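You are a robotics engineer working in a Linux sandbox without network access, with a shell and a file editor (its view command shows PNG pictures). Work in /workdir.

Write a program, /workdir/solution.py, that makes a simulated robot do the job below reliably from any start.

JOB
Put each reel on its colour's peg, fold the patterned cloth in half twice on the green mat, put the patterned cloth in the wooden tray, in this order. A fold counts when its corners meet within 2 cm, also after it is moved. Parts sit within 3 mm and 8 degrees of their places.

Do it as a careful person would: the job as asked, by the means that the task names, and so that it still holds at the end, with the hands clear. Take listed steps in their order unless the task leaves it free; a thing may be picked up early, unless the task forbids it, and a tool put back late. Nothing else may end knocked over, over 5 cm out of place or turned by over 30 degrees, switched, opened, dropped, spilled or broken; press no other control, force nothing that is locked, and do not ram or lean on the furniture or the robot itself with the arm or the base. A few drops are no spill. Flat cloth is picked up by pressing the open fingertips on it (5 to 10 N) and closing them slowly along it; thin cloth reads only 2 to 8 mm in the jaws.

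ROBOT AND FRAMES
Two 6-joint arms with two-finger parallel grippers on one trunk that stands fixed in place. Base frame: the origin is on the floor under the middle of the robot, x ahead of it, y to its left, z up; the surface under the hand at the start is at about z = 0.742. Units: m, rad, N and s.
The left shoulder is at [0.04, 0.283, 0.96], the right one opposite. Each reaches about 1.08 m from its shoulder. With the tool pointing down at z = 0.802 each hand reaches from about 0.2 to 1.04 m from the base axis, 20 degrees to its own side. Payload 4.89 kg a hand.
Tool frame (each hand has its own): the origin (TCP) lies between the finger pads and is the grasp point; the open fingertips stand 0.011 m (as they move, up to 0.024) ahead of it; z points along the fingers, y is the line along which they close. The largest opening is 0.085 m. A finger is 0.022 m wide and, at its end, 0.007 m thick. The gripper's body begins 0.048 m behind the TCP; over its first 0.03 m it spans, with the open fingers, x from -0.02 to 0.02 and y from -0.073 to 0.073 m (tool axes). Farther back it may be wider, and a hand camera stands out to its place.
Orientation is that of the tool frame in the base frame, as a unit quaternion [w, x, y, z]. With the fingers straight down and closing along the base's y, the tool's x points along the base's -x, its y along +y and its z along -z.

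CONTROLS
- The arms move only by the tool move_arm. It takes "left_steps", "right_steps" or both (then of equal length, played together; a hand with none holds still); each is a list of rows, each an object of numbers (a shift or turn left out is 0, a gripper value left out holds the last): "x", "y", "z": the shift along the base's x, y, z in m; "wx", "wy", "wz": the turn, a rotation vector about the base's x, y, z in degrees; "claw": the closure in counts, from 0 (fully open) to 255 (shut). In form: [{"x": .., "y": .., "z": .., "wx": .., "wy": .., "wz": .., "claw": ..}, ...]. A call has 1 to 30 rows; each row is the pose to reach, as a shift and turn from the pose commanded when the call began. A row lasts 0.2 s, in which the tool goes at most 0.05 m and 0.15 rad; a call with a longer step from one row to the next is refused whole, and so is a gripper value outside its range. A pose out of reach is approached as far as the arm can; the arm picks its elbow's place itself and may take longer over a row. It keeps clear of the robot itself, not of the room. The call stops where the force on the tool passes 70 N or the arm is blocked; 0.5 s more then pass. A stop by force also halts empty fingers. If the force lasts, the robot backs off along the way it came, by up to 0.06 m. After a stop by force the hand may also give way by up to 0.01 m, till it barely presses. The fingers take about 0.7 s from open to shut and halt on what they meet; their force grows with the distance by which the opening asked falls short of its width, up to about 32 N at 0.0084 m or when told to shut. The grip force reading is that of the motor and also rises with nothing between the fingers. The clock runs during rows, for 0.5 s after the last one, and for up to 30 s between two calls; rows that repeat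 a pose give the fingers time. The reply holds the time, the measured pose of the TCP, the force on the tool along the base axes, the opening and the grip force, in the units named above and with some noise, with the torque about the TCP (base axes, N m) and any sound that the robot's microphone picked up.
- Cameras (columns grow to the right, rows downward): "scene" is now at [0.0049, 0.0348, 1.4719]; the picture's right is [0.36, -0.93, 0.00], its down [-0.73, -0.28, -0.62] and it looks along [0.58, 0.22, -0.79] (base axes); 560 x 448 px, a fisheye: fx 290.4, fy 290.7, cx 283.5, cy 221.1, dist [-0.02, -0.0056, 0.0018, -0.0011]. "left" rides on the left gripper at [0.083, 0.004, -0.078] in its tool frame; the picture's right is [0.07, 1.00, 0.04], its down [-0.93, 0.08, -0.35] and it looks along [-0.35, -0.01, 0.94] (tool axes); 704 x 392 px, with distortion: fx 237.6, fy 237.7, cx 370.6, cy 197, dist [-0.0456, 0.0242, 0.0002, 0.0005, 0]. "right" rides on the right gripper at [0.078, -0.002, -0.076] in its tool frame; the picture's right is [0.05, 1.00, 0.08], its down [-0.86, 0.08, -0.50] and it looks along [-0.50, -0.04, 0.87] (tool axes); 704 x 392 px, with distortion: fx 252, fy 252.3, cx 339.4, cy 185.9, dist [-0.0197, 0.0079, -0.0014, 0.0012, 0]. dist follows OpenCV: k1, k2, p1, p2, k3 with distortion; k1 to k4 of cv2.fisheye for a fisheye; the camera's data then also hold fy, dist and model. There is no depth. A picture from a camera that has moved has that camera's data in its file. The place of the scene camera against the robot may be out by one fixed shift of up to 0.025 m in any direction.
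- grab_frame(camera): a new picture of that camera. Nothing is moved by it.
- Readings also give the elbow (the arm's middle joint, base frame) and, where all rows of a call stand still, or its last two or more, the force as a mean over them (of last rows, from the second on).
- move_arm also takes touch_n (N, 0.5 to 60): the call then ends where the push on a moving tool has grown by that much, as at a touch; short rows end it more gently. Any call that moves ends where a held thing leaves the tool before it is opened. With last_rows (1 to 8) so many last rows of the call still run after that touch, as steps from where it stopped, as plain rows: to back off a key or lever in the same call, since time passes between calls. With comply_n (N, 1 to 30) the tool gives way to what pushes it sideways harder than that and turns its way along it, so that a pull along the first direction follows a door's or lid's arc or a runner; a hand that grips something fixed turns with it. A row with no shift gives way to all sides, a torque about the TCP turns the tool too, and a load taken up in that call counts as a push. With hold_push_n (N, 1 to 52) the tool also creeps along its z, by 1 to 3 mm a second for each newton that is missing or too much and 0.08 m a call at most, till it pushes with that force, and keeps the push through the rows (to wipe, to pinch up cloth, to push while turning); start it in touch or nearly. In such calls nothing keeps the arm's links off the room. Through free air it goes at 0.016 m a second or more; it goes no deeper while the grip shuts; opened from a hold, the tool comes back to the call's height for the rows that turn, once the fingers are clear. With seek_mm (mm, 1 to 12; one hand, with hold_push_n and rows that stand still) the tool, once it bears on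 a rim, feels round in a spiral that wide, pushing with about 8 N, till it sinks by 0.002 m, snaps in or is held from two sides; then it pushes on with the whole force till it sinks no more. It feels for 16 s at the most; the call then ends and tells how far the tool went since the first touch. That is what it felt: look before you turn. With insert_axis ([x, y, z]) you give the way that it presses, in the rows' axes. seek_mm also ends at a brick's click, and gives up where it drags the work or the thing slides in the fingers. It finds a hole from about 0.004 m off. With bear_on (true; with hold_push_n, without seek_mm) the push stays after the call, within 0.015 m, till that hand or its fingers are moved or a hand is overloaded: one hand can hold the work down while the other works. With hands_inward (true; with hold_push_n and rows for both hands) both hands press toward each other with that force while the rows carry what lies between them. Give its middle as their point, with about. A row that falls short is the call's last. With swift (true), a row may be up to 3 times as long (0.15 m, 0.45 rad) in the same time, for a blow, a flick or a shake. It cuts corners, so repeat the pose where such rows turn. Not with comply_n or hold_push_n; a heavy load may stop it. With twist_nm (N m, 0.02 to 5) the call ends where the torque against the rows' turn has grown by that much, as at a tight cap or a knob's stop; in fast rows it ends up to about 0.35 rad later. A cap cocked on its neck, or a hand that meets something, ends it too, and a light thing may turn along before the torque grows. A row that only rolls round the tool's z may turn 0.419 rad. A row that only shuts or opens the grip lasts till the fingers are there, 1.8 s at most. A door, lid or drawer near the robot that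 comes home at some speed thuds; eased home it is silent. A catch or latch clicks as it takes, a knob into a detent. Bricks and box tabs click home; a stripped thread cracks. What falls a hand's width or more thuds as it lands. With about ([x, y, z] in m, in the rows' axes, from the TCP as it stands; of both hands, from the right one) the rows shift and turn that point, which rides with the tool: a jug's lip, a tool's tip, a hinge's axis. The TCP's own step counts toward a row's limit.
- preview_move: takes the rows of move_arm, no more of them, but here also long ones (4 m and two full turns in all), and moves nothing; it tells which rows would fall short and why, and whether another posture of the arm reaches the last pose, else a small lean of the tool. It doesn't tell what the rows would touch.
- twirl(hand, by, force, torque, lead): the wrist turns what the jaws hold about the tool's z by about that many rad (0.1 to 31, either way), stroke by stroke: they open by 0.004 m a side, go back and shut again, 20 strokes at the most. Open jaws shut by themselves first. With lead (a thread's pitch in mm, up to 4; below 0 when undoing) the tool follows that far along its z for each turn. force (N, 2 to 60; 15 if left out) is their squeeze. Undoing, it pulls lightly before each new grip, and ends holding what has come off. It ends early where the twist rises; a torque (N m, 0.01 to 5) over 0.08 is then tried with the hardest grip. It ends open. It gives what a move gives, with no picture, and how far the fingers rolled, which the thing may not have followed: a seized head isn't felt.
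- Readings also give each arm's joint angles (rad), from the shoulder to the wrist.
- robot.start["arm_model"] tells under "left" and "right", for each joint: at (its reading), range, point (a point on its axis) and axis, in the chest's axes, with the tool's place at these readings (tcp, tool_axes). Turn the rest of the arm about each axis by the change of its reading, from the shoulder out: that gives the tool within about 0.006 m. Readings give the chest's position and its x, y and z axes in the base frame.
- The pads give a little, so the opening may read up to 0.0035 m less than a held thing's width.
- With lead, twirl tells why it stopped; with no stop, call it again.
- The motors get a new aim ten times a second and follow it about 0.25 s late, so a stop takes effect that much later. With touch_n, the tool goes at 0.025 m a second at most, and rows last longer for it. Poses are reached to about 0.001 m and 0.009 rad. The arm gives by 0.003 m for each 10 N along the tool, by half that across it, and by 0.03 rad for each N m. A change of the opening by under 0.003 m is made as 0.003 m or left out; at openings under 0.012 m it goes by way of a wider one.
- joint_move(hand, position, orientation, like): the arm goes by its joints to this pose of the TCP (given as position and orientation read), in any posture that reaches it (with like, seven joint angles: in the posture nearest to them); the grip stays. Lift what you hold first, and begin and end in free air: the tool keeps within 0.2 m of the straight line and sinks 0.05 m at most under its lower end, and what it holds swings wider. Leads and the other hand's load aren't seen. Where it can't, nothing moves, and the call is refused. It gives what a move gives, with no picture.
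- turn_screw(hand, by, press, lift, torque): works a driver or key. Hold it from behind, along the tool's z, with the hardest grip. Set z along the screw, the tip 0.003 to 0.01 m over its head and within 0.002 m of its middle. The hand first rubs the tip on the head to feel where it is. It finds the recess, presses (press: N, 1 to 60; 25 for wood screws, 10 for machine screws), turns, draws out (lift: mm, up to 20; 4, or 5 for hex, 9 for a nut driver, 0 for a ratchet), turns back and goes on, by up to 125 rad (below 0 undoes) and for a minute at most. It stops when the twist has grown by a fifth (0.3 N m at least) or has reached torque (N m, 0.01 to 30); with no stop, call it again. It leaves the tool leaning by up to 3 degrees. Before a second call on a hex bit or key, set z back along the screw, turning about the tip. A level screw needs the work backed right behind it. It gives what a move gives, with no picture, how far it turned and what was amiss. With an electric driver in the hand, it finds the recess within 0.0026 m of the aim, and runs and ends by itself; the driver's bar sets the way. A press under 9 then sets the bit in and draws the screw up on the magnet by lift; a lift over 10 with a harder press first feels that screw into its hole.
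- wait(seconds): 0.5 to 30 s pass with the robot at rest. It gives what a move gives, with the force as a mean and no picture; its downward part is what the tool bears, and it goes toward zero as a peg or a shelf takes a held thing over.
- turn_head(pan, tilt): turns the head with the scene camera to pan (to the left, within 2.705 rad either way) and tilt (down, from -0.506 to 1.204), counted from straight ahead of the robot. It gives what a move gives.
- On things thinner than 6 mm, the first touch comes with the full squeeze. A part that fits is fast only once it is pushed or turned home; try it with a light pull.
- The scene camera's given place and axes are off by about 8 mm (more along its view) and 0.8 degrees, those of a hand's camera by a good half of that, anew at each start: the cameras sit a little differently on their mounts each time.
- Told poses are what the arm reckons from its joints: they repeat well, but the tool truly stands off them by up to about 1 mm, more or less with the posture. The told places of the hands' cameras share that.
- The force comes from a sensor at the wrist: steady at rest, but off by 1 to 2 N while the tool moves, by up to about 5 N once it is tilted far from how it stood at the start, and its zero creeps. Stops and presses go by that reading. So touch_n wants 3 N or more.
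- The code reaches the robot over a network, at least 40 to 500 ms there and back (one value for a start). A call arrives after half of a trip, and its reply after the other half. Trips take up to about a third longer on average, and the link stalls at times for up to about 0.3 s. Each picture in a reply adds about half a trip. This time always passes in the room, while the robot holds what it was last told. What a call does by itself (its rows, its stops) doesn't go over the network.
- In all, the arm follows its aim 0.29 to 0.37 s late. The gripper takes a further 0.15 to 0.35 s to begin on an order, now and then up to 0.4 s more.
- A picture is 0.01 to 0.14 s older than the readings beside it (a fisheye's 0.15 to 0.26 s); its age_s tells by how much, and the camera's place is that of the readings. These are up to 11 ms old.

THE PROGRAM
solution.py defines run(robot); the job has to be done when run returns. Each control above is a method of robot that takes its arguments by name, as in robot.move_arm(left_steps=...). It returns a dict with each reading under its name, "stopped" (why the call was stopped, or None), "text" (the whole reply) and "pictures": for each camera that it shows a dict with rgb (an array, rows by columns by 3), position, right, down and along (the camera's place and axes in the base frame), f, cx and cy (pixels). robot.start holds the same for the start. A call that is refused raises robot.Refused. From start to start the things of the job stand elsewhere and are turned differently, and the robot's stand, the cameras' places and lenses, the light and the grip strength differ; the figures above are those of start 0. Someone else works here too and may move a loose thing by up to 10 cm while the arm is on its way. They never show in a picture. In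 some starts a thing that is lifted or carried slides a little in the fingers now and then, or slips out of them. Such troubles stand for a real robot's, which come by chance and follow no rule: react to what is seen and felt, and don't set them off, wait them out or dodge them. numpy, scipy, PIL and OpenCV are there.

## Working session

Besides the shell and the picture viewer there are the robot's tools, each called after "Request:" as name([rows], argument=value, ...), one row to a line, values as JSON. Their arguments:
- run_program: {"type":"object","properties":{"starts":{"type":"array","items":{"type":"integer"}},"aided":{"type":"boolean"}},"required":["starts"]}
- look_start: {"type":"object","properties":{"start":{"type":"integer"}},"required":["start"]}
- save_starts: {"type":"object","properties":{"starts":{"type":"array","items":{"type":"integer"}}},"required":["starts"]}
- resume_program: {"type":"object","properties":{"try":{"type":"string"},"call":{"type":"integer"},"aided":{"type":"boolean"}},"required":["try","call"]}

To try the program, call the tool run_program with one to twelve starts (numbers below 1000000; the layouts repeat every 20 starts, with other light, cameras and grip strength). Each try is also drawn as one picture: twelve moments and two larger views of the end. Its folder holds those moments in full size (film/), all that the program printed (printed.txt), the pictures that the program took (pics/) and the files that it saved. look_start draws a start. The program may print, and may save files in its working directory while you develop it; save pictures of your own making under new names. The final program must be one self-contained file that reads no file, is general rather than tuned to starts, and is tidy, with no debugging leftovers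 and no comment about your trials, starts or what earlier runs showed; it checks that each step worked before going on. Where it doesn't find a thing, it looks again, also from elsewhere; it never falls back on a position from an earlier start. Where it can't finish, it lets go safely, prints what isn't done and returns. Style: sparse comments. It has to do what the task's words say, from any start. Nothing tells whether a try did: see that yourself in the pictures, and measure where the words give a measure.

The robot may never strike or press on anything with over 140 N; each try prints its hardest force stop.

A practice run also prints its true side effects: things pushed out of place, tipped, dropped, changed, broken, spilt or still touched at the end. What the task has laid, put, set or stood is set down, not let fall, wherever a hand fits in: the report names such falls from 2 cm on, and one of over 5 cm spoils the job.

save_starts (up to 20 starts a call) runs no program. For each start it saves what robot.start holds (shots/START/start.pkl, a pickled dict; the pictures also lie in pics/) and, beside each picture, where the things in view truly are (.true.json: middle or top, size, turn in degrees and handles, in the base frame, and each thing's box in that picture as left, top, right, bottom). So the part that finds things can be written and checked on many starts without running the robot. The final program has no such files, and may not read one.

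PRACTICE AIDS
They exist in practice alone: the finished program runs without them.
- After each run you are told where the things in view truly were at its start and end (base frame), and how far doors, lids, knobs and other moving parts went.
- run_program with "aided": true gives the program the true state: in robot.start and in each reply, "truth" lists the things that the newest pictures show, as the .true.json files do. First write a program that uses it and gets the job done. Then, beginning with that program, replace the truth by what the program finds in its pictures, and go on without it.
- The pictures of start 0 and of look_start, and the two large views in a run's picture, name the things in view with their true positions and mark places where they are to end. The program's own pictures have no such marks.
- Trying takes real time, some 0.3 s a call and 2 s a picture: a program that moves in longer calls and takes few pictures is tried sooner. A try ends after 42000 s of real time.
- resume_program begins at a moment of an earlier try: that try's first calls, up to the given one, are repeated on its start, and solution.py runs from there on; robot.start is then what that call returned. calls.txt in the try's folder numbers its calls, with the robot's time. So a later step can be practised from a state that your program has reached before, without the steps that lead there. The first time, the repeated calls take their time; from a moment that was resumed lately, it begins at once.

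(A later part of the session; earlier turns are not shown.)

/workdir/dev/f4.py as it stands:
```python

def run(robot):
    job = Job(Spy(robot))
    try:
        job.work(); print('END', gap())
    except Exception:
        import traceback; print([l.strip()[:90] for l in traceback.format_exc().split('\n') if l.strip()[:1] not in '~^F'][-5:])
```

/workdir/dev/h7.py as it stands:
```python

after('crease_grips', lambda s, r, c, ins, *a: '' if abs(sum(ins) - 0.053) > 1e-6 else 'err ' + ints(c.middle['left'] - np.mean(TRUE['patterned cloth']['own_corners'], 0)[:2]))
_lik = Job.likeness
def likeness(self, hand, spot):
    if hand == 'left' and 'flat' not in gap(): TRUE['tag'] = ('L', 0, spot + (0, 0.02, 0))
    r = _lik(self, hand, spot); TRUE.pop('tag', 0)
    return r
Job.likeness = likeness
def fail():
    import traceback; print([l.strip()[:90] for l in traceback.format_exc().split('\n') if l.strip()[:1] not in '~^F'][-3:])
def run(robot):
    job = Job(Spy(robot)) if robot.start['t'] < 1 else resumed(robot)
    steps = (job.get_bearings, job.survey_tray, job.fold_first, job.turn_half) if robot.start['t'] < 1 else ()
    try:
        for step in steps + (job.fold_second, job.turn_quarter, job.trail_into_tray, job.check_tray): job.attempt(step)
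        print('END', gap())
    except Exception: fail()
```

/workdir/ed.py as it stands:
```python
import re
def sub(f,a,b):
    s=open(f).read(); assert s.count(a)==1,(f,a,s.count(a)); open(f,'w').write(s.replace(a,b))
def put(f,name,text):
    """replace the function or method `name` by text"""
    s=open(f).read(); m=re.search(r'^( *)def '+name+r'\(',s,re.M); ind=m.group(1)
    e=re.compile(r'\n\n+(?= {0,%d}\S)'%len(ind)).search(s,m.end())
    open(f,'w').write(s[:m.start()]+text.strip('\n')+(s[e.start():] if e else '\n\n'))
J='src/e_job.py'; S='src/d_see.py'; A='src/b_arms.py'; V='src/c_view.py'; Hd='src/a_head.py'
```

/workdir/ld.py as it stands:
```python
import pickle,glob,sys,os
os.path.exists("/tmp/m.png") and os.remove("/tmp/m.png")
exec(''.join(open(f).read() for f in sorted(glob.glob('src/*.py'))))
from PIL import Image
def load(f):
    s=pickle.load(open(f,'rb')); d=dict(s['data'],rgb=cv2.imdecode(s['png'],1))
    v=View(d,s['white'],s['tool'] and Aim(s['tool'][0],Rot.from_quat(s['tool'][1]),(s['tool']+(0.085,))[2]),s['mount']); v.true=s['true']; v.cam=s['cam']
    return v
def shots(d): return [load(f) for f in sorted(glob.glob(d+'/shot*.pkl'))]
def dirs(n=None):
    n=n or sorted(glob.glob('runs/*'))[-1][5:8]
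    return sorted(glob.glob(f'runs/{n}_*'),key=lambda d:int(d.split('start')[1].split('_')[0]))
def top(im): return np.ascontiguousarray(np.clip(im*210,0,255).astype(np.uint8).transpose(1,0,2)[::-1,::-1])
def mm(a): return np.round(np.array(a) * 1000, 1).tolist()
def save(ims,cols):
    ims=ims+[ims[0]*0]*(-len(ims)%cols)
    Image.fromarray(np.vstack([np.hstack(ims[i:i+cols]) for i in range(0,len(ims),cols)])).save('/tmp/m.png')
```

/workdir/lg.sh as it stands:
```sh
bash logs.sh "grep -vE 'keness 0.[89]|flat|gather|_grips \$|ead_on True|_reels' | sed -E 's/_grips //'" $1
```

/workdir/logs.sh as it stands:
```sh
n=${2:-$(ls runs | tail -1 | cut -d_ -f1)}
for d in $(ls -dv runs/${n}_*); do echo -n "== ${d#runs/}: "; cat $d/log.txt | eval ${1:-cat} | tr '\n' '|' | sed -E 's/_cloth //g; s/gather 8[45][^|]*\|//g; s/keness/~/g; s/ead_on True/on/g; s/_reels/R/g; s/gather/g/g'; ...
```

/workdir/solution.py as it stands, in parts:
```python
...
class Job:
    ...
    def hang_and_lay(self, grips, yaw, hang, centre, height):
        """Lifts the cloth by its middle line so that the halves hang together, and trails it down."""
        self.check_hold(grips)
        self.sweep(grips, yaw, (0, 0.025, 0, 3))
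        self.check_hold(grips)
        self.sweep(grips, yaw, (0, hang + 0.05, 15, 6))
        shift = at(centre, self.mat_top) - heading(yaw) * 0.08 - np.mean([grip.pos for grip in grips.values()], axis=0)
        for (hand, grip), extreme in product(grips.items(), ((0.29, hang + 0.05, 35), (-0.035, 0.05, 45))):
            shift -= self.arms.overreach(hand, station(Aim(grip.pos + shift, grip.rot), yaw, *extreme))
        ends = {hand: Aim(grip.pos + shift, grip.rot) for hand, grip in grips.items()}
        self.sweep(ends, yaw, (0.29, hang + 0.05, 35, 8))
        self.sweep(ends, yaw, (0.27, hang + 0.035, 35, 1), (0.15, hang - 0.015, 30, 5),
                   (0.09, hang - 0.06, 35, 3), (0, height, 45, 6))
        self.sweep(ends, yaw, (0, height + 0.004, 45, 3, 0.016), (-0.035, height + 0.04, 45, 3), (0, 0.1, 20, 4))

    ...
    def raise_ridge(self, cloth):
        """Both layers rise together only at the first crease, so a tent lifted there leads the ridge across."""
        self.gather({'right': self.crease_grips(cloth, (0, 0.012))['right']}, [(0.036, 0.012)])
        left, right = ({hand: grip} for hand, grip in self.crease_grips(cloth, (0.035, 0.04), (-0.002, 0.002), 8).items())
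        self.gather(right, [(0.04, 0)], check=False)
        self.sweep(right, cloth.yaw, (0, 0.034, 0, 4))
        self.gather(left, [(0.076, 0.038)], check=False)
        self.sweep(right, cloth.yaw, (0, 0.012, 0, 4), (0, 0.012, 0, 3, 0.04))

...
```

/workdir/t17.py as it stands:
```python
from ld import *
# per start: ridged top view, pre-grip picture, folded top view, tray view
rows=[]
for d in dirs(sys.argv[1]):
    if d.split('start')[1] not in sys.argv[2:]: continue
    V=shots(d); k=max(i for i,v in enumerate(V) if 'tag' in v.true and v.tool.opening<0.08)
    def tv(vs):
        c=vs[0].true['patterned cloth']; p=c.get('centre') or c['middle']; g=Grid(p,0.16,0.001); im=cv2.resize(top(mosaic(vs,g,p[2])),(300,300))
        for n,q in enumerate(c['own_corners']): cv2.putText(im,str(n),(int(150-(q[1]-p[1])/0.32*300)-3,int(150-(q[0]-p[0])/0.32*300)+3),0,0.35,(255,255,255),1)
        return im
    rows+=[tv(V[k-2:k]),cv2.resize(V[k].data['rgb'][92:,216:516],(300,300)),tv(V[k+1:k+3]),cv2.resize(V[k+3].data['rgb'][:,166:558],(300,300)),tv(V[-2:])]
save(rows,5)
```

Request:
run_program(starts=[1100,1205,1103,1011,1220,1235,1232,1209,1221,1224,1226,1237], aided=true)

```text
start 1100: the program ran to its end; ended at 305 s after 144 calls; force stops 0; side effects: none; picture: runs/064_start1100/film.png
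truly, at the start (base frame, m): blue thread reel middle [0.511, -0.238, 0.764], turned 43.0 degrees; yellow thread reel middle [0.513, -0.086, 0.764], turned -180.0 degrees; red thread reel middle [0.533, -0.286, 0.764], turned -100.0 degrees; patterned cloth middle [0.649, 0.188, 0.745], its own corners [[0.844, 0.025, 0.744], [0.814, 0.38, 0.744], [0.455, 0.352, 0.744], [0.485, -0.006, 0.744]], 100% lying open; green mat top [0.665, 0.164, 0.744], turned 87.0 degrees; order tray top [0.73, -0.232, 0.748], turned -92.0 degrees; wooden tray middle [0.73, -0.232, 0.758], turned -92.0 degrees; reel holder middle [0.453, -0.223, 0.764], turned -96.0 degrees
truly, at the end (base frame, m): blue thread reel middle [0.511, -0.238, 0.764], turned 43.0 degrees; yellow thread reel middle [0.513, -0.086, 0.764], turned -180.0 degrees; red thread reel middle [0.533, -0.286, 0.764], turned -100.0 degrees; patterned cloth middle [0.741, -0.236, 0.751], its own corners [[0.678, -0.132, 0.749], [0.677, -0.141, 0.748], [0.681, -0.137, 0.748], [0.68, -0.14, 0.749]], 22% lying open; green mat top [0.665, 0.164, 0.744], turned 87.0 degrees; order tray top [0.73, -0.232, 0.748], turned -92.0 degrees; wooden tray middle [0.73, -0.232, 0.758], turned -92.0 degrees; teal t-shirt middle [0.673, 0.628, 0.768], its own corners (two of the hem, then the upper outer ends) [[0.69, 0.619, 0.743], [0.659, 0.679, 0.744], [0.639, 0.716, 0.748], [0.736, 0.552, 0.743]], the middle of its top edge [0.678, 0.743, 0.744], 24% lying open; reel holder middle [0.453, -0.223, 0.764], turned -96.0 degrees

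start 1205: the program ran to its end; ended at 273 s after 144 calls; force stops 0; side effects: none; picture: runs/064_start1205/film.png
truly, at the start (base frame, m): blue thread reel middle [0.62, -0.15, 0.769], turned -14.0 degrees; yellow thread reel middle [0.698, -0.206, 0.769], turned 22.0 degrees; red thread reel middle [0.672, -0.262, 0.769], turned -8.0 degrees; patterned cloth middle [0.833, 0.081, 0.749], its own corners [[1.003, -0.107, 0.748], [1.023, 0.249, 0.748], [0.663, 0.27, 0.748], [0.643, -0.089, 0.748]], 100% lying open; green mat top [0.814, 0.082, 0.748], turned 84.0 degrees; order tray top [0.868, -0.332, 0.751], turned -85.0 degrees; reel holder middle [0.58, -0.289, 0.769], turned -108.0 degrees; glue bottle middle [0.649, 0.53, 0.834], turned -61.0 degrees
truly, at the end (base frame, m): blue thread reel middle [0.62, -0.15, 0.769], turned -14.0 degrees; yellow thread reel middle [0.698, -0.206, 0.769], turned 22.0 degrees; red thread reel middle [0.672, -0.262, 0.769], turned -8.0 degrees; patterned cloth middle [0.879, -0.34, 0.754], its own corners [[0.802, -0.252, 0.753], [0.808, -0.247, 0.752], [0.804, -0.245, 0.752], [0.803, -0.254, 0.752]], 23% lying open; green mat top [0.814, 0.082, 0.748], turned 84.0 degrees; order tray top [0.868, -0.332, 0.751], turned -85.0 degrees; glue bottle middle [0.649, 0.53, 0.834], turned -61.0 degrees; wooden tray middle [0.868, -0.332, 0.762], turned -85.0 degrees; teal t-shirt middle [0.848, 0.545, 0.772], its own corners (two of the hem, then the upper outer ends) [[0.865, 0.536, 0.747], [0.836, 0.597, 0.747], [0.818, 0.635, 0.751], [0.906, 0.466, 0.747]], the middle of its top edge [0.858, 0.66, 0.748], 24% lying open; spray bottle middle [1.034, 0.508, 0.881], turned -169.0 degrees;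 reel holder middle [0.58, -0.289, 0.769], turned -108.0 degrees

start 1103: the program ran to its end; ended at 356 s after 144 calls; force stops 0; side effects: none; picture: runs/064_start1103/film.png
truly, at the start (base frame, m): blue thread reel middle [0.664, -0.271, 0.755], turned 95.0 degrees; yellow thread reel middle [0.63, -0.125, 0.755], turned -1.0 degrees; red thread reel middle [0.651, -0.188, 0.755], turned 104.0 degrees; patterned cloth middle [0.785, 0.15, 0.736], its own corners [[0.971, -0.022, 0.735], [0.96, 0.334, 0.735], [0.6, 0.324, 0.735], [0.612, -0.036, 0.735]], 100% lying open; green mat top [0.765, 0.145, 0.735], turned 92.0 degrees; order tray top [0.861, -0.249, 0.738], turned -99.0 degrees; reel holder middle [0.59, -0.267, 0.755], turned -78.0 degrees; wooden tray middle [0.861, -0.249, 0.748], turned -99.0 degrees
truly, at the end (base frame, m): blue thread reel middle [0.664, -0.271, 0.755], turned 95.0 degrees; yellow thread reel middle [0.63, -0.125, 0.755], turned -1.0 degrees; red thread reel middle [0.651, -0.188, 0.755], turned 104.0 degrees; patterned cloth middle [0.875, -0.254, 0.741], its own corners [[0.829, -0.144, 0.74], [0.821, -0.15, 0.738], [0.829, -0.145, 0.739], [0.835, -0.15, 0.739]], 22% lying open; green mat top [0.765, 0.145, 0.735], turned 92.0 degrees; order tray top [0.861, -0.249, 0.738], turned -99.0 degrees; wooden tray middle [0.861, -0.249, 0.748], turned -99.0 degrees; teal t-shirt middle [0.734, 0.608, 0.759], its own corners (two of the hem, then the upper outer ends) [[0.752, 0.601, 0.734], [0.715, 0.658, 0.734], [0.692, 0.693, 0.738], [0.803, 0.538, 0.734]], the middle of its top edge [0.728, 0.723, 0.734], 24% lying open; reel holder middle [0.59, -0.267, 0.755], turned -78.0 degrees;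 glue bottle middle [1.026, 0.523, 0.82], turned -136.0 degrees

start 1011: the program ran to its end; ended at 318 s after 144 calls; force stops 0; side effects: none; picture: runs/064_start1011/film.png
truly, at the start (base frame, m): blue thread reel middle [0.537, -0.279, 0.761], turned 87.0 degrees; yellow thread reel middle [0.49, -0.426, 0.761], turned 171.0 degrees; red thread reel middle [0.517, -0.359, 0.761], turned -63.0 degrees; patterned cloth middle [0.656, 0.022, 0.743], its own corners [[0.828, -0.165, 0.742], [0.845, 0.191, 0.742], [0.485, 0.209, 0.742], [0.469, -0.15, 0.742]], 100% lying open; green mat top [0.664, 0.051, 0.742], turned 85.0 degrees; order tray top [0.7, -0.332, 0.745], turned -99.0 degrees; reel holder middle [0.437, -0.323, 0.761], turned -95.0 degrees; wooden tray middle [0.7, -0.332, 0.756], turned -99.0 degrees
truly, at the end (base frame, m): blue thread reel middle [0.537, -0.279, 0.761], turned 87.0 degrees; yellow thread reel middle [0.49, -0.426, 0.761], turned 171.0 degrees; red thread reel middle [0.517, -0.359, 0.761], turned -63.0 degrees; patterned cloth middle [0.708, -0.336, 0.749], its own corners [[0.659, -0.228, 0.747], [0.66, -0.232, 0.745], [0.653, -0.231, 0.746], [0.657, -0.233, 0.746]], 22% lying open; green mat top [0.664, 0.051, 0.742], turned 85.0 degrees; order tray top [0.7, -0.332, 0.745], turned -99.0 degrees; wooden tray middle [0.7, -0.332, 0.756], turned -99.0 degrees; teal t-shirt middle [0.693, 0.515, 0.766], its own corners (two of the hem, then the upper outer ends) [[0.71, 0.505, 0.741], [0.681, 0.566, 0.741], [0.663, 0.604, 0.745], [0.752, 0.436, 0.741]], the middle of its top edge [0.702, 0.629, 0.741], 24% lying open; glue bottle middle [1.014, -0.38, 0.827], turned 54.0 degrees; reel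 holder middle [0.437, -0.323, 0.761], turned -95.0 degrees

start 1220: the program ran to its end; ended at 302 s after 144 calls; force stops 0; side effects: none; picture: runs/064_start1220/film.png
truly, at the start (base frame, m): blue thread reel middle [0.511, -0.238, 0.764], turned 43.0 degrees; yellow thread reel middle [0.513, -0.086, 0.764], turned -180.0 degrees; red thread reel middle [0.533, -0.286, 0.764], turned -100.0 degrees; patterned cloth middle [0.649, 0.188, 0.745], its own corners [[0.844, 0.025, 0.744], [0.814, 0.38, 0.744], [0.455, 0.352, 0.744], [0.485, -0.006, 0.744]], 100% lying open; green mat top [0.665, 0.164, 0.744], turned 87.0 degrees; order tray top [0.73, -0.232, 0.748], turned -92.0 degrees; reel holder middle [0.453, -0.223, 0.764], turned -96.0 degrees; wooden tray middle [0.73, -0.232, 0.758], turned -92.0 degrees
truly, at the end (base frame, m): blue thread reel middle [0.511, -0.238, 0.764], turned 43.0 degrees; yellow thread reel middle [0.513, -0.086, 0.764], turned -180.0 degrees; red thread reel middle [0.533, -0.286, 0.764], turned -100.0 degrees; patterned cloth middle [0.741, -0.236, 0.751], its own corners [[0.681, -0.135, 0.749], [0.683, -0.135, 0.748], [0.678, -0.135, 0.748], [0.675, -0.141, 0.749]], 22% lying open; green mat top [0.665, 0.164, 0.744], turned 87.0 degrees; order tray top [0.73, -0.232, 0.748], turned -92.0 degrees; wooden tray middle [0.73, -0.232, 0.758], turned -92.0 degrees; teal t-shirt middle [0.673, 0.628, 0.768], its own corners (two of the hem, then the upper outer ends) [[0.691, 0.619, 0.743], [0.659, 0.679, 0.744], [0.639, 0.716, 0.748], [0.736, 0.552, 0.743]], the middle of its top edge [0.678, 0.742, 0.744], 24% lying open; reel holder middle [0.453, -0.223, 0.764], turned -96.0 degrees

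start 1235: the program ran to its end; ended at 333 s after 144 calls; force stops 0; side effects: none; picture: runs/064_start1235/film.png
truly, at the start (base frame, m): blue thread reel middle [0.622, -0.242, 0.767], turned 71.0 degrees; yellow thread reel middle [0.612, -0.454, 0.767], turned -54.0 degrees; red thread reel middle [0.575, -0.333, 0.767], turned 160.0 degrees; patterned cloth middle [0.718, 0.052, 0.748], its own corners [[0.901, -0.124, 0.748], [0.896, 0.232, 0.748], [0.536, 0.23, 0.748], [0.541, -0.13, 0.748]], 100% lying open; green mat top [0.69, 0.032, 0.747], turned 86.0 degrees; order tray top [0.8, -0.365, 0.751], turned -108.0 degrees; reel holder middle [0.468, -0.339, 0.767], turned -106.0 degrees; wooden tray middle [0.8, -0.365, 0.761], turned -108.0 degrees
truly, at the end (base frame, m): blue thread reel middle [0.622, -0.242, 0.767], turned 71.0 degrees; yellow thread reel middle [0.612, -0.454, 0.767], turned -54.0 degrees; red thread reel middle [0.575, -0.333, 0.767], turned 160.0 degrees; patterned cloth middle [0.802, -0.375, 0.754], its own corners [[0.763, -0.265, 0.753], [0.765, -0.27, 0.751], [0.773, -0.257, 0.751], [0.761, -0.269, 0.751]], 22% lying open; green mat top [0.69, 0.032, 0.747], turned 86.0 degrees; order tray top [0.8, -0.365, 0.751], turned -108.0 degrees; wooden tray middle [0.8, -0.365, 0.761], turned -108.0 degrees; teal t-shirt middle [0.709, 0.496, 0.771], its own corners (two of the hem, then the upper outer ends) [[0.726, 0.487, 0.747], [0.696, 0.548, 0.747], [0.676, 0.585, 0.751], [0.77, 0.419, 0.746]], the middle of its top edge [0.716, 0.611, 0.747], 24% lying open

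start 1232: the program ran to its end; ended at 324 s after 144 calls; force stops 0; side effects: none; picture: runs/064_start1232/film.png
truly, at the start (base frame, m): blue thread reel middle [0.557, -0.378, 0.763], turned -26.0 degrees; yellow thread reel middle [0.588, -0.118, 0.763], turned 122.0 degrees; red thread reel middle [0.619, -0.188, 0.763], turned -146.0 degrees; patterned cloth middle [0.701, 0.127, 0.743], its own corners [[0.87, -0.063, 0.743], [0.893, 0.293, 0.743], [0.534, 0.318, 0.743], [0.51, -0.041, 0.743]], 100% lying open; green mat top [0.728, 0.125, 0.743], turned 85.0 degrees; order tray top [0.787, -0.276, 0.746], turned -102.0 degrees; wooden tray middle [0.787, -0.276, 0.755], turned -102.0 degrees; reel holder middle [0.506, -0.244, 0.763], turned -106.0 degrees
truly, at the end (base frame, m): blue thread reel middle [0.557, -0.378, 0.763], turned -26.0 degrees; yellow thread reel middle [0.588, -0.118, 0.763], turned 122.0 degrees; red thread reel middle [0.619, -0.188, 0.763], turned -146.0 degrees; patterned cloth middle [0.798, -0.275, 0.749], its own corners [[0.751, -0.165, 0.747], [0.753, -0.168, 0.746], [0.752, -0.166, 0.746], [0.755, -0.169, 0.747]], 23% lying open; green mat top [0.728, 0.125, 0.743], turned 85.0 degrees; order tray top [0.787, -0.276, 0.746], turned -102.0 degrees; wooden tray middle [0.787, -0.276, 0.755], turned -102.0 degrees; teal t-shirt middle [0.757, 0.588, 0.766], its own corners (two of the hem, then the upper outer ends) [[0.774, 0.579, 0.742], [0.745, 0.64, 0.742], [0.726, 0.678, 0.746], [0.816, 0.51, 0.742]], the middle of its top edge [0.766, 0.703, 0.742], 24% lying open; glue bottle middle [1.091, -0.118, 0.828], turned 82.0 degrees; spray bottle middle [0.978, 0.532, 0.876], turned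 102.0 degrees; reel holder middle [0.506, -0.244, 0.763], turned -106.0 degrees

start 1209: the program ran to its end; ended at 328 s after 148 calls; force stops 0; side effects: none; picture: runs/064_start1209/film.png
truly, at the start (base frame, m): blue thread reel middle [0.597, -0.213, 0.763], turned 74.0 degrees; yellow thread reel middle [0.635, -0.397, 0.763], turned -141.0 degrees; red thread reel middle [0.712, -0.254, 0.763], turned -41.0 degrees; patterned cloth middle [0.827, 0.021, 0.744], its own corners [[0.997, -0.167, 0.744], [1.018, 0.188, 0.744], [0.658, 0.211, 0.744], [0.637, -0.148, 0.744]], 100% lying open; green mat top [0.81, 0.024, 0.743], turned 84.0 degrees; order tray top [0.869, -0.354, 0.746], turned -91.0 degrees; reel holder middle [0.571, -0.346, 0.763], turned -95.0 degrees; wooden tray middle [0.869, -0.354, 0.756], turned -91.0 degrees
truly, at the end (base frame, m): blue thread reel middle [0.597, -0.213, 0.763], turned 74.0 degrees; yellow thread reel middle [0.635, -0.397, 0.763], turned -141.0 degrees; red thread reel middle [0.712, -0.254, 0.763], turned -41.0 degrees; patterned cloth middle [0.874, -0.368, 0.75], its own corners [[0.802, -0.277, 0.748], [0.815, -0.271, 0.746], [0.811, -0.269, 0.747], [0.807, -0.273, 0.747]], 22% lying open; green mat top [0.81, 0.024, 0.743], turned 84.0 degrees; order tray top [0.869, -0.354, 0.746], turned -91.0 degrees; glue bottle middle [0.647, 0.447, 0.829], turned -63.0 degrees; wooden tray middle [0.869, -0.354, 0.756], turned -91.0 degrees; teal t-shirt middle [0.847, 0.487, 0.767], its own corners (two of the hem, then the upper outer ends) [[0.864, 0.477, 0.743], [0.836, 0.539, 0.743], [0.818, 0.577, 0.747], [0.905, 0.407, 0.742]], the middle of its top edge [0.858, 0.601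, 0.743], 24% lying open; spray bottle middle [1.042, 0.405, 0.876], turned -172.0 degrees

start 1221: the program ran to its end; ended at 294 s after 144 calls; force stops 0; side effects: none; picture: runs/064_start1221/film.png
truly, at the start (base frame, m): blue thread reel middle [0.503, -0.255, 0.756], turned -80.0 degrees; yellow thread reel middle [0.604, -0.213, 0.756], turned 123.0 degrees; red thread reel middle [0.538, -0.109, 0.756], turned -39.0 degrees; patterned cloth middle [0.608, 0.254, 0.739], its own corners [[0.822, 0.116, 0.738], [0.748, 0.465, 0.738], [0.395, 0.392, 0.738], [0.47, 0.041, 0.738]], 100% lying open; green mat top [0.623, 0.28, 0.738], turned 95.0 degrees; order tray top [0.765, -0.091, 0.741], turned -77.0 degrees; reel holder middle [0.468, -0.113, 0.756], turned -94.0 degrees; wooden tray middle [0.765, -0.091, 0.751], turned -77.0 degrees
truly, at the end (base frame, m): blue thread reel middle [0.503, -0.255, 0.756], turned -80.0 degrees; yellow thread reel middle [0.604, -0.213, 0.756], turned 123.0 degrees; red thread reel middle [0.538, -0.109, 0.756], turned -39.0 degrees; patterned cloth middle [0.774, -0.089, 0.745], its own corners [[0.683, -0.014, 0.743], [0.698, -0.006, 0.741], [0.69, -0.003, 0.742], [0.689, -0.008, 0.742]], 22% lying open; green mat top [0.623, 0.28, 0.738], turned 95.0 degrees; order tray top [0.765, -0.091, 0.741], turned -77.0 degrees; wooden tray middle [0.765, -0.091, 0.751], turned -77.0 degrees; teal t-shirt middle [0.567, 0.741, 0.762], its own corners (two of the hem, then the upper outer ends) [[0.586, 0.735, 0.737], [0.546, 0.79, 0.738], [0.521, 0.824, 0.742], [0.64, 0.675, 0.737]], the middle of its top edge [0.556, 0.856, 0.738], 24% lying open

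start 1224: the program ran to its end; ended at 304 s after 144 calls; force stops 0; side effects: none; picture: runs/064_start1224/film.png
truly, at the start (base frame, m): blue thread reel middle [0.48, -0.326, 0.756], turned -170.0 degrees; yellow thread reel middle [0.597, -0.225, 0.756], turned 92.0 degrees; red thread reel middle [0.514, -0.054, 0.756], turned -139.0 degrees; patterned cloth middle [0.686, 0.193, 0.739], its own corners [[0.883, 0.033, 0.738], [0.849, 0.388, 0.738], [0.49, 0.355, 0.738], [0.524, -0.003, 0.738]], 100% lying open; green mat top [0.709, 0.191, 0.738], turned 87.0 degrees; order tray top [0.77, -0.222, 0.741], turned -100.0 degrees; reel holder middle [0.485, -0.194, 0.756], turned -87.0 degrees; wooden tray middle [0.77, -0.222, 0.752], turned -100.0 degrees
truly, at the end (base frame, m): blue thread reel middle [0.48, -0.326, 0.756], turned -170.0 degrees; yellow thread reel middle [0.597, -0.225, 0.756], turned 92.0 degrees; red thread reel middle [0.514, -0.054, 0.756], turned -139.0 degrees; patterned cloth middle [0.777, -0.229, 0.744], its own corners [[0.725, -0.123, 0.743], [0.725, -0.129, 0.742], [0.728, -0.119, 0.742], [0.726, -0.123, 0.742]], 22% lying open; green mat top [0.709, 0.191, 0.738], turned 87.0 degrees; order tray top [0.77, -0.222, 0.741], turned -100.0 degrees; wooden tray middle [0.77, -0.222, 0.752], turned -100.0 degrees; teal t-shirt middle [0.72, 0.655, 0.762], its own corners (two of the hem, then the upper outer ends) [[0.737, 0.647, 0.737], [0.706, 0.707, 0.737], [0.686, 0.744, 0.741], [0.782, 0.579, 0.737]], the middle of its top edge [0.725, 0.77, 0.737], 24% lying open; spray bottle middle [0.951, 0.601, 0.871], turned 45.0 degrees; reel holder middle [0.485, -0.194, 0.756], turned -87.0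 degrees

start 1226: the program ran to its end; ended at 306 s after 144 calls; force stops 0; side effects: none; picture: runs/064_start1226/film.png
truly, at the start (base frame, m): blue thread reel middle [0.616, -0.16, 0.754], turned -153.0 degrees; yellow thread reel middle [0.634, -0.303, 0.754], turned 115.0 degrees; red thread reel middle [0.616, -0.356, 0.754], turned -1.0 degrees; patterned cloth middle [0.767, 0.149, 0.736], its own corners [[0.966, -0.007, 0.735], [0.925, 0.347, 0.735], [0.568, 0.307, 0.735], [0.609, -0.05, 0.735]], 100% lying open; green mat top [0.742, 0.143, 0.735], turned 90.0 degrees; order tray top [0.817, -0.251, 0.738], turned -95.0 degrees; reel holder middle [0.554, -0.249, 0.754], turned -89.0 degrees; wooden tray middle [0.817, -0.251, 0.747], turned -95.0 degrees
truly, at the end (base frame, m): blue thread reel middle [0.616, -0.16, 0.754], turned -153.0 degrees; yellow thread reel middle [0.634, -0.303, 0.754], turned 115.0 degrees; red thread reel middle [0.616, -0.356, 0.754], turned -1.0 degrees; patterned cloth middle [0.822, -0.259, 0.741], its own corners [[0.765, -0.157, 0.739], [0.761, -0.16, 0.738], [0.765, -0.155, 0.738], [0.765, -0.159, 0.739]], 22% lying open; green mat top [0.742, 0.143, 0.735], turned 90.0 degrees; order tray top [0.817, -0.251, 0.738], turned -95.0 degrees; wooden tray middle [0.817, -0.251, 0.747], turned -95.0 degrees; teal t-shirt middle [0.727, 0.607, 0.759], its own corners (two of the hem, then the upper outer ends) [[0.745, 0.599, 0.734], [0.71, 0.657, 0.734], [0.688, 0.693, 0.738], [0.793, 0.534, 0.734]], the middle of its top edge [0.726, 0.722, 0.734], 24% lying open; glue bottle middle [1.129, -0.275, 0.82], turned 172.0 degrees; reel holder middle [0.554, -0.249, 0.754], turned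 -89.0 degrees

start 1237: the program ran to its end; ended at 312 s after 144 calls; force stops 0; side effects: none; picture: runs/064_start1237/film.png
truly, at the start (base frame, m): blue thread reel middle [0.603, -0.427, 0.767], turned 121.0 degrees; yellow thread reel middle [0.624, -0.197, 0.767], turned 152.0 degrees; red thread reel middle [0.618, -0.261, 0.767], turned -97.0 degrees; patterned cloth middle [0.734, 0.106, 0.748], its own corners [[0.929, -0.057, 0.748], [0.899, 0.298, 0.748], [0.541, 0.27, 0.748], [0.57, -0.088, 0.748]], 100% lying open; green mat top [0.724, 0.081, 0.747], turned 90.0 degrees; order tray top [0.812, -0.317, 0.75], turned -94.0 degrees; wooden tray middle [0.812, -0.317, 0.76], turned -94.0 degrees; reel holder middle [0.519, -0.312, 0.767], turned -96.0 degrees
truly, at the end (base frame, m): blue thread reel middle [0.603, -0.427, 0.767], turned 121.0 degrees; yellow thread reel middle [0.624, -0.197, 0.767], turned 152.0 degrees; red thread reel middle [0.618, -0.261, 0.767], turned -97.0 degrees; patterned cloth middle [0.822, -0.319, 0.753], its own corners [[0.761, -0.217, 0.752], [0.764, -0.222, 0.75], [0.765, -0.212, 0.751], [0.764, -0.217, 0.751]], 23% lying open; green mat top [0.724, 0.081, 0.747], turned 90.0 degrees; order tray top [0.812, -0.317, 0.75], turned -94.0 degrees; wooden tray middle [0.812, -0.317, 0.76], turned -94.0 degrees; teal t-shirt middle [0.711, 0.545, 0.771], its own corners (two of the hem, then the upper outer ends) [[0.729, 0.537, 0.747], [0.695, 0.596, 0.747], [0.673, 0.632, 0.751], [0.777, 0.472, 0.746]], the middle of its top edge [0.71, 0.66, 0.747], 24% lying open
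```

```bash
cd /workdir && cat > l2.sh <<'EOF'
bash lg.sh $1 | sed -E 's/^== [0-9]+_start//; s/: [^|]*\|[^|]*\|/ /; s/ (0\.9[0-9]|1\.00)//g; s/err [^|]*\|//; s/\|[0-9,]+ \[[^|]*\|urn_up [^|]*\|/|/'
EOF
bash l2.sh
```

```text
1011 170,298,173,285 f1 0,0 -1,-5|175,170,169,155 [-1,8 -1,4 4,4] MAX 8 top 25|END [-1,4 -3,-1 -7,1] MAX 7 top 27|
1100 175,301,172,292 f1 3,4 7,5|177,174,174,150 [8,3 4,-1 7,-3] MAX 8 top 16|END [1,9 3,1 4,4] MAX 9 top 24|
1103 171,295,173,302 f1 1,8 0,4|172,171,174,157 [7,-1 6,-11 8,-5] MAX 12 top 16|END [8,6 14,0 8,5] MAX 14 top 22|
1205 172,296,180,300 f1 3,-3 -3,-5|179,175,175,155 [-2,3 -5,4 2,4] MAX 7 top 14|END [-6,-5 -5,-7 -4,2] MAX 9 top 28|
1209 173,299,180,290 f1 1,0 -3,-6|196,162,172,155 [-17,22 0,7 2,4] MAX 27 top 20|END [-13,-6 -8,-2 -4,2] MAX 14 top 24|
1220 170,296,182,286 f1 2,-4 -3,-5|184,161,175,160 [-1,7 -6,10 -1,5] MAX 11 top 17|END [-2,0 -8,-6 -5,0] MAX 10 top 22|
1221 171,326,179,299 f1 4,-3 4,-3|180,164,172,148 [2,10 1,11 4,7] MAX 11 top 24|END [-15,-8 -9,-2 -8,3] MAX 17 top 28|
1224 174,318,177,300 f1 1,-1 3,-4|175,173,174,149 [11,-3 10,-2 14,-4] MAX 14 top 21|END [0,6 1,6 3,10] MAX 10 top 22|
1226 177,314,177,286 f1 2,-3 4,3|177,174,175,148 [4,-3 5,-5 10,-3] MAX 10 top 16|END [4,3 4,1 4,5] MAX 6 top 23|
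1232 171,297,174,292 f1 1,6 -1,-2|178,168,173,162 [5,2 3,-3 5,0] MAX 5 top 19|END [-2,3 2,-1 -1,2] MAX 5 top 20|
1235 168,315,179,299 f1 -1,3 -2,-5|175,163,170,150 [7,-1 5,-3 17,-5] MAX 17 top 26|END [-2,5 -4,1 8,13] MAX 16 top 24|
1237 167,293,177,296 f1 1,0 -2,-6|176,173,172,162 [3,5 2,3 6,3] MAX 6 top 17|END [-3,5 0,5 1,10] MAX 10 top 25|
```

```bash
cd /workdir && cp -r src src_064 && python3 t17.py 064 1209 1235
```

```text
(no output)
```

View /tmp/m.png

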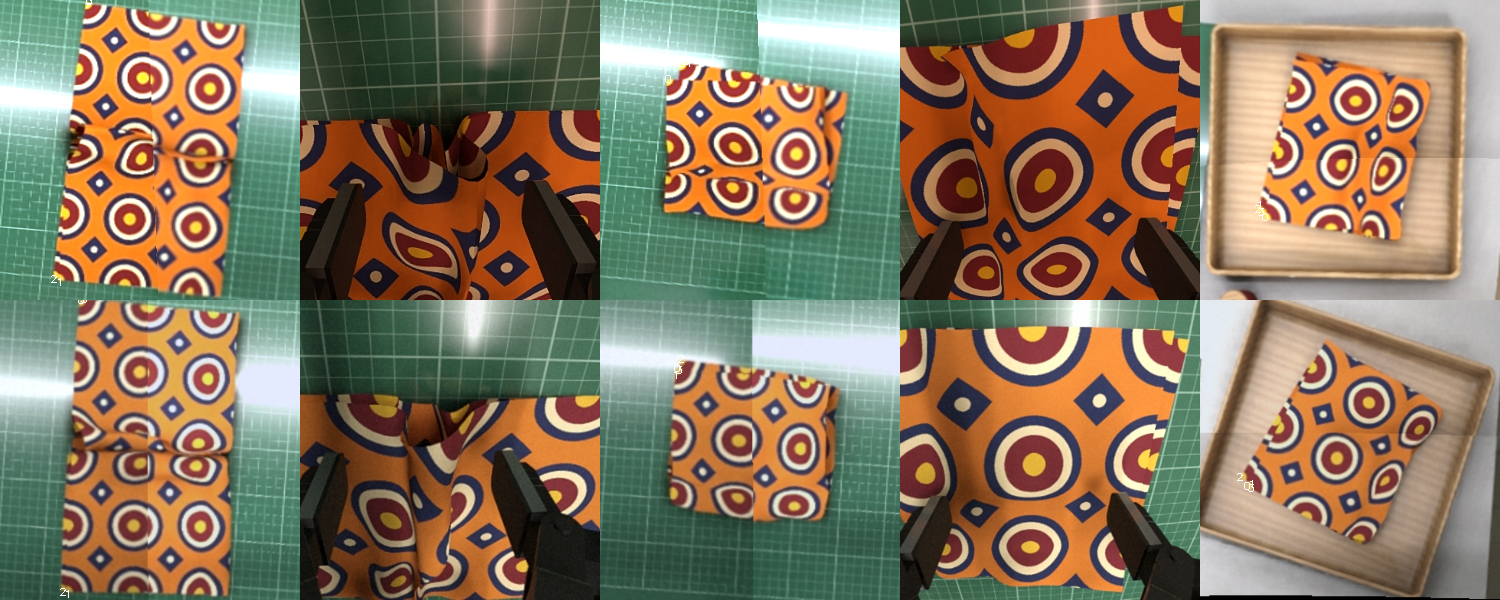

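```bash
cd /workdir && cat > /tmp/e.py <<'EOF'
from ed import *
sub(J,"(0, height + 0.004, 45, 3, 0.016), (-0.035, height + 0.04, 45, 3), (0, 0.1, 20, 4))","(0, height + 0.005, 45, 3, 0.02), (-0.05, height + 0.055, 45, 4), (-0.02, 0.12, 20, 4))")
sub(J,"(-0.035, 0.05, 45))","(-0.05, 0.07, 45))")
sub(J,"(0, 0.034, 0, 4)","(0, 0.036, 0, 4)")
EOF
PYTHONPATH=. python3 /tmp/e.py && (cat src/*.py dev/dbg.py dev/trace.py; sed -n '3,8p' dev/h7.py; cat dev/f4.py) > solution.py && python3 -c "import solution"
```

```text
(no output)
```

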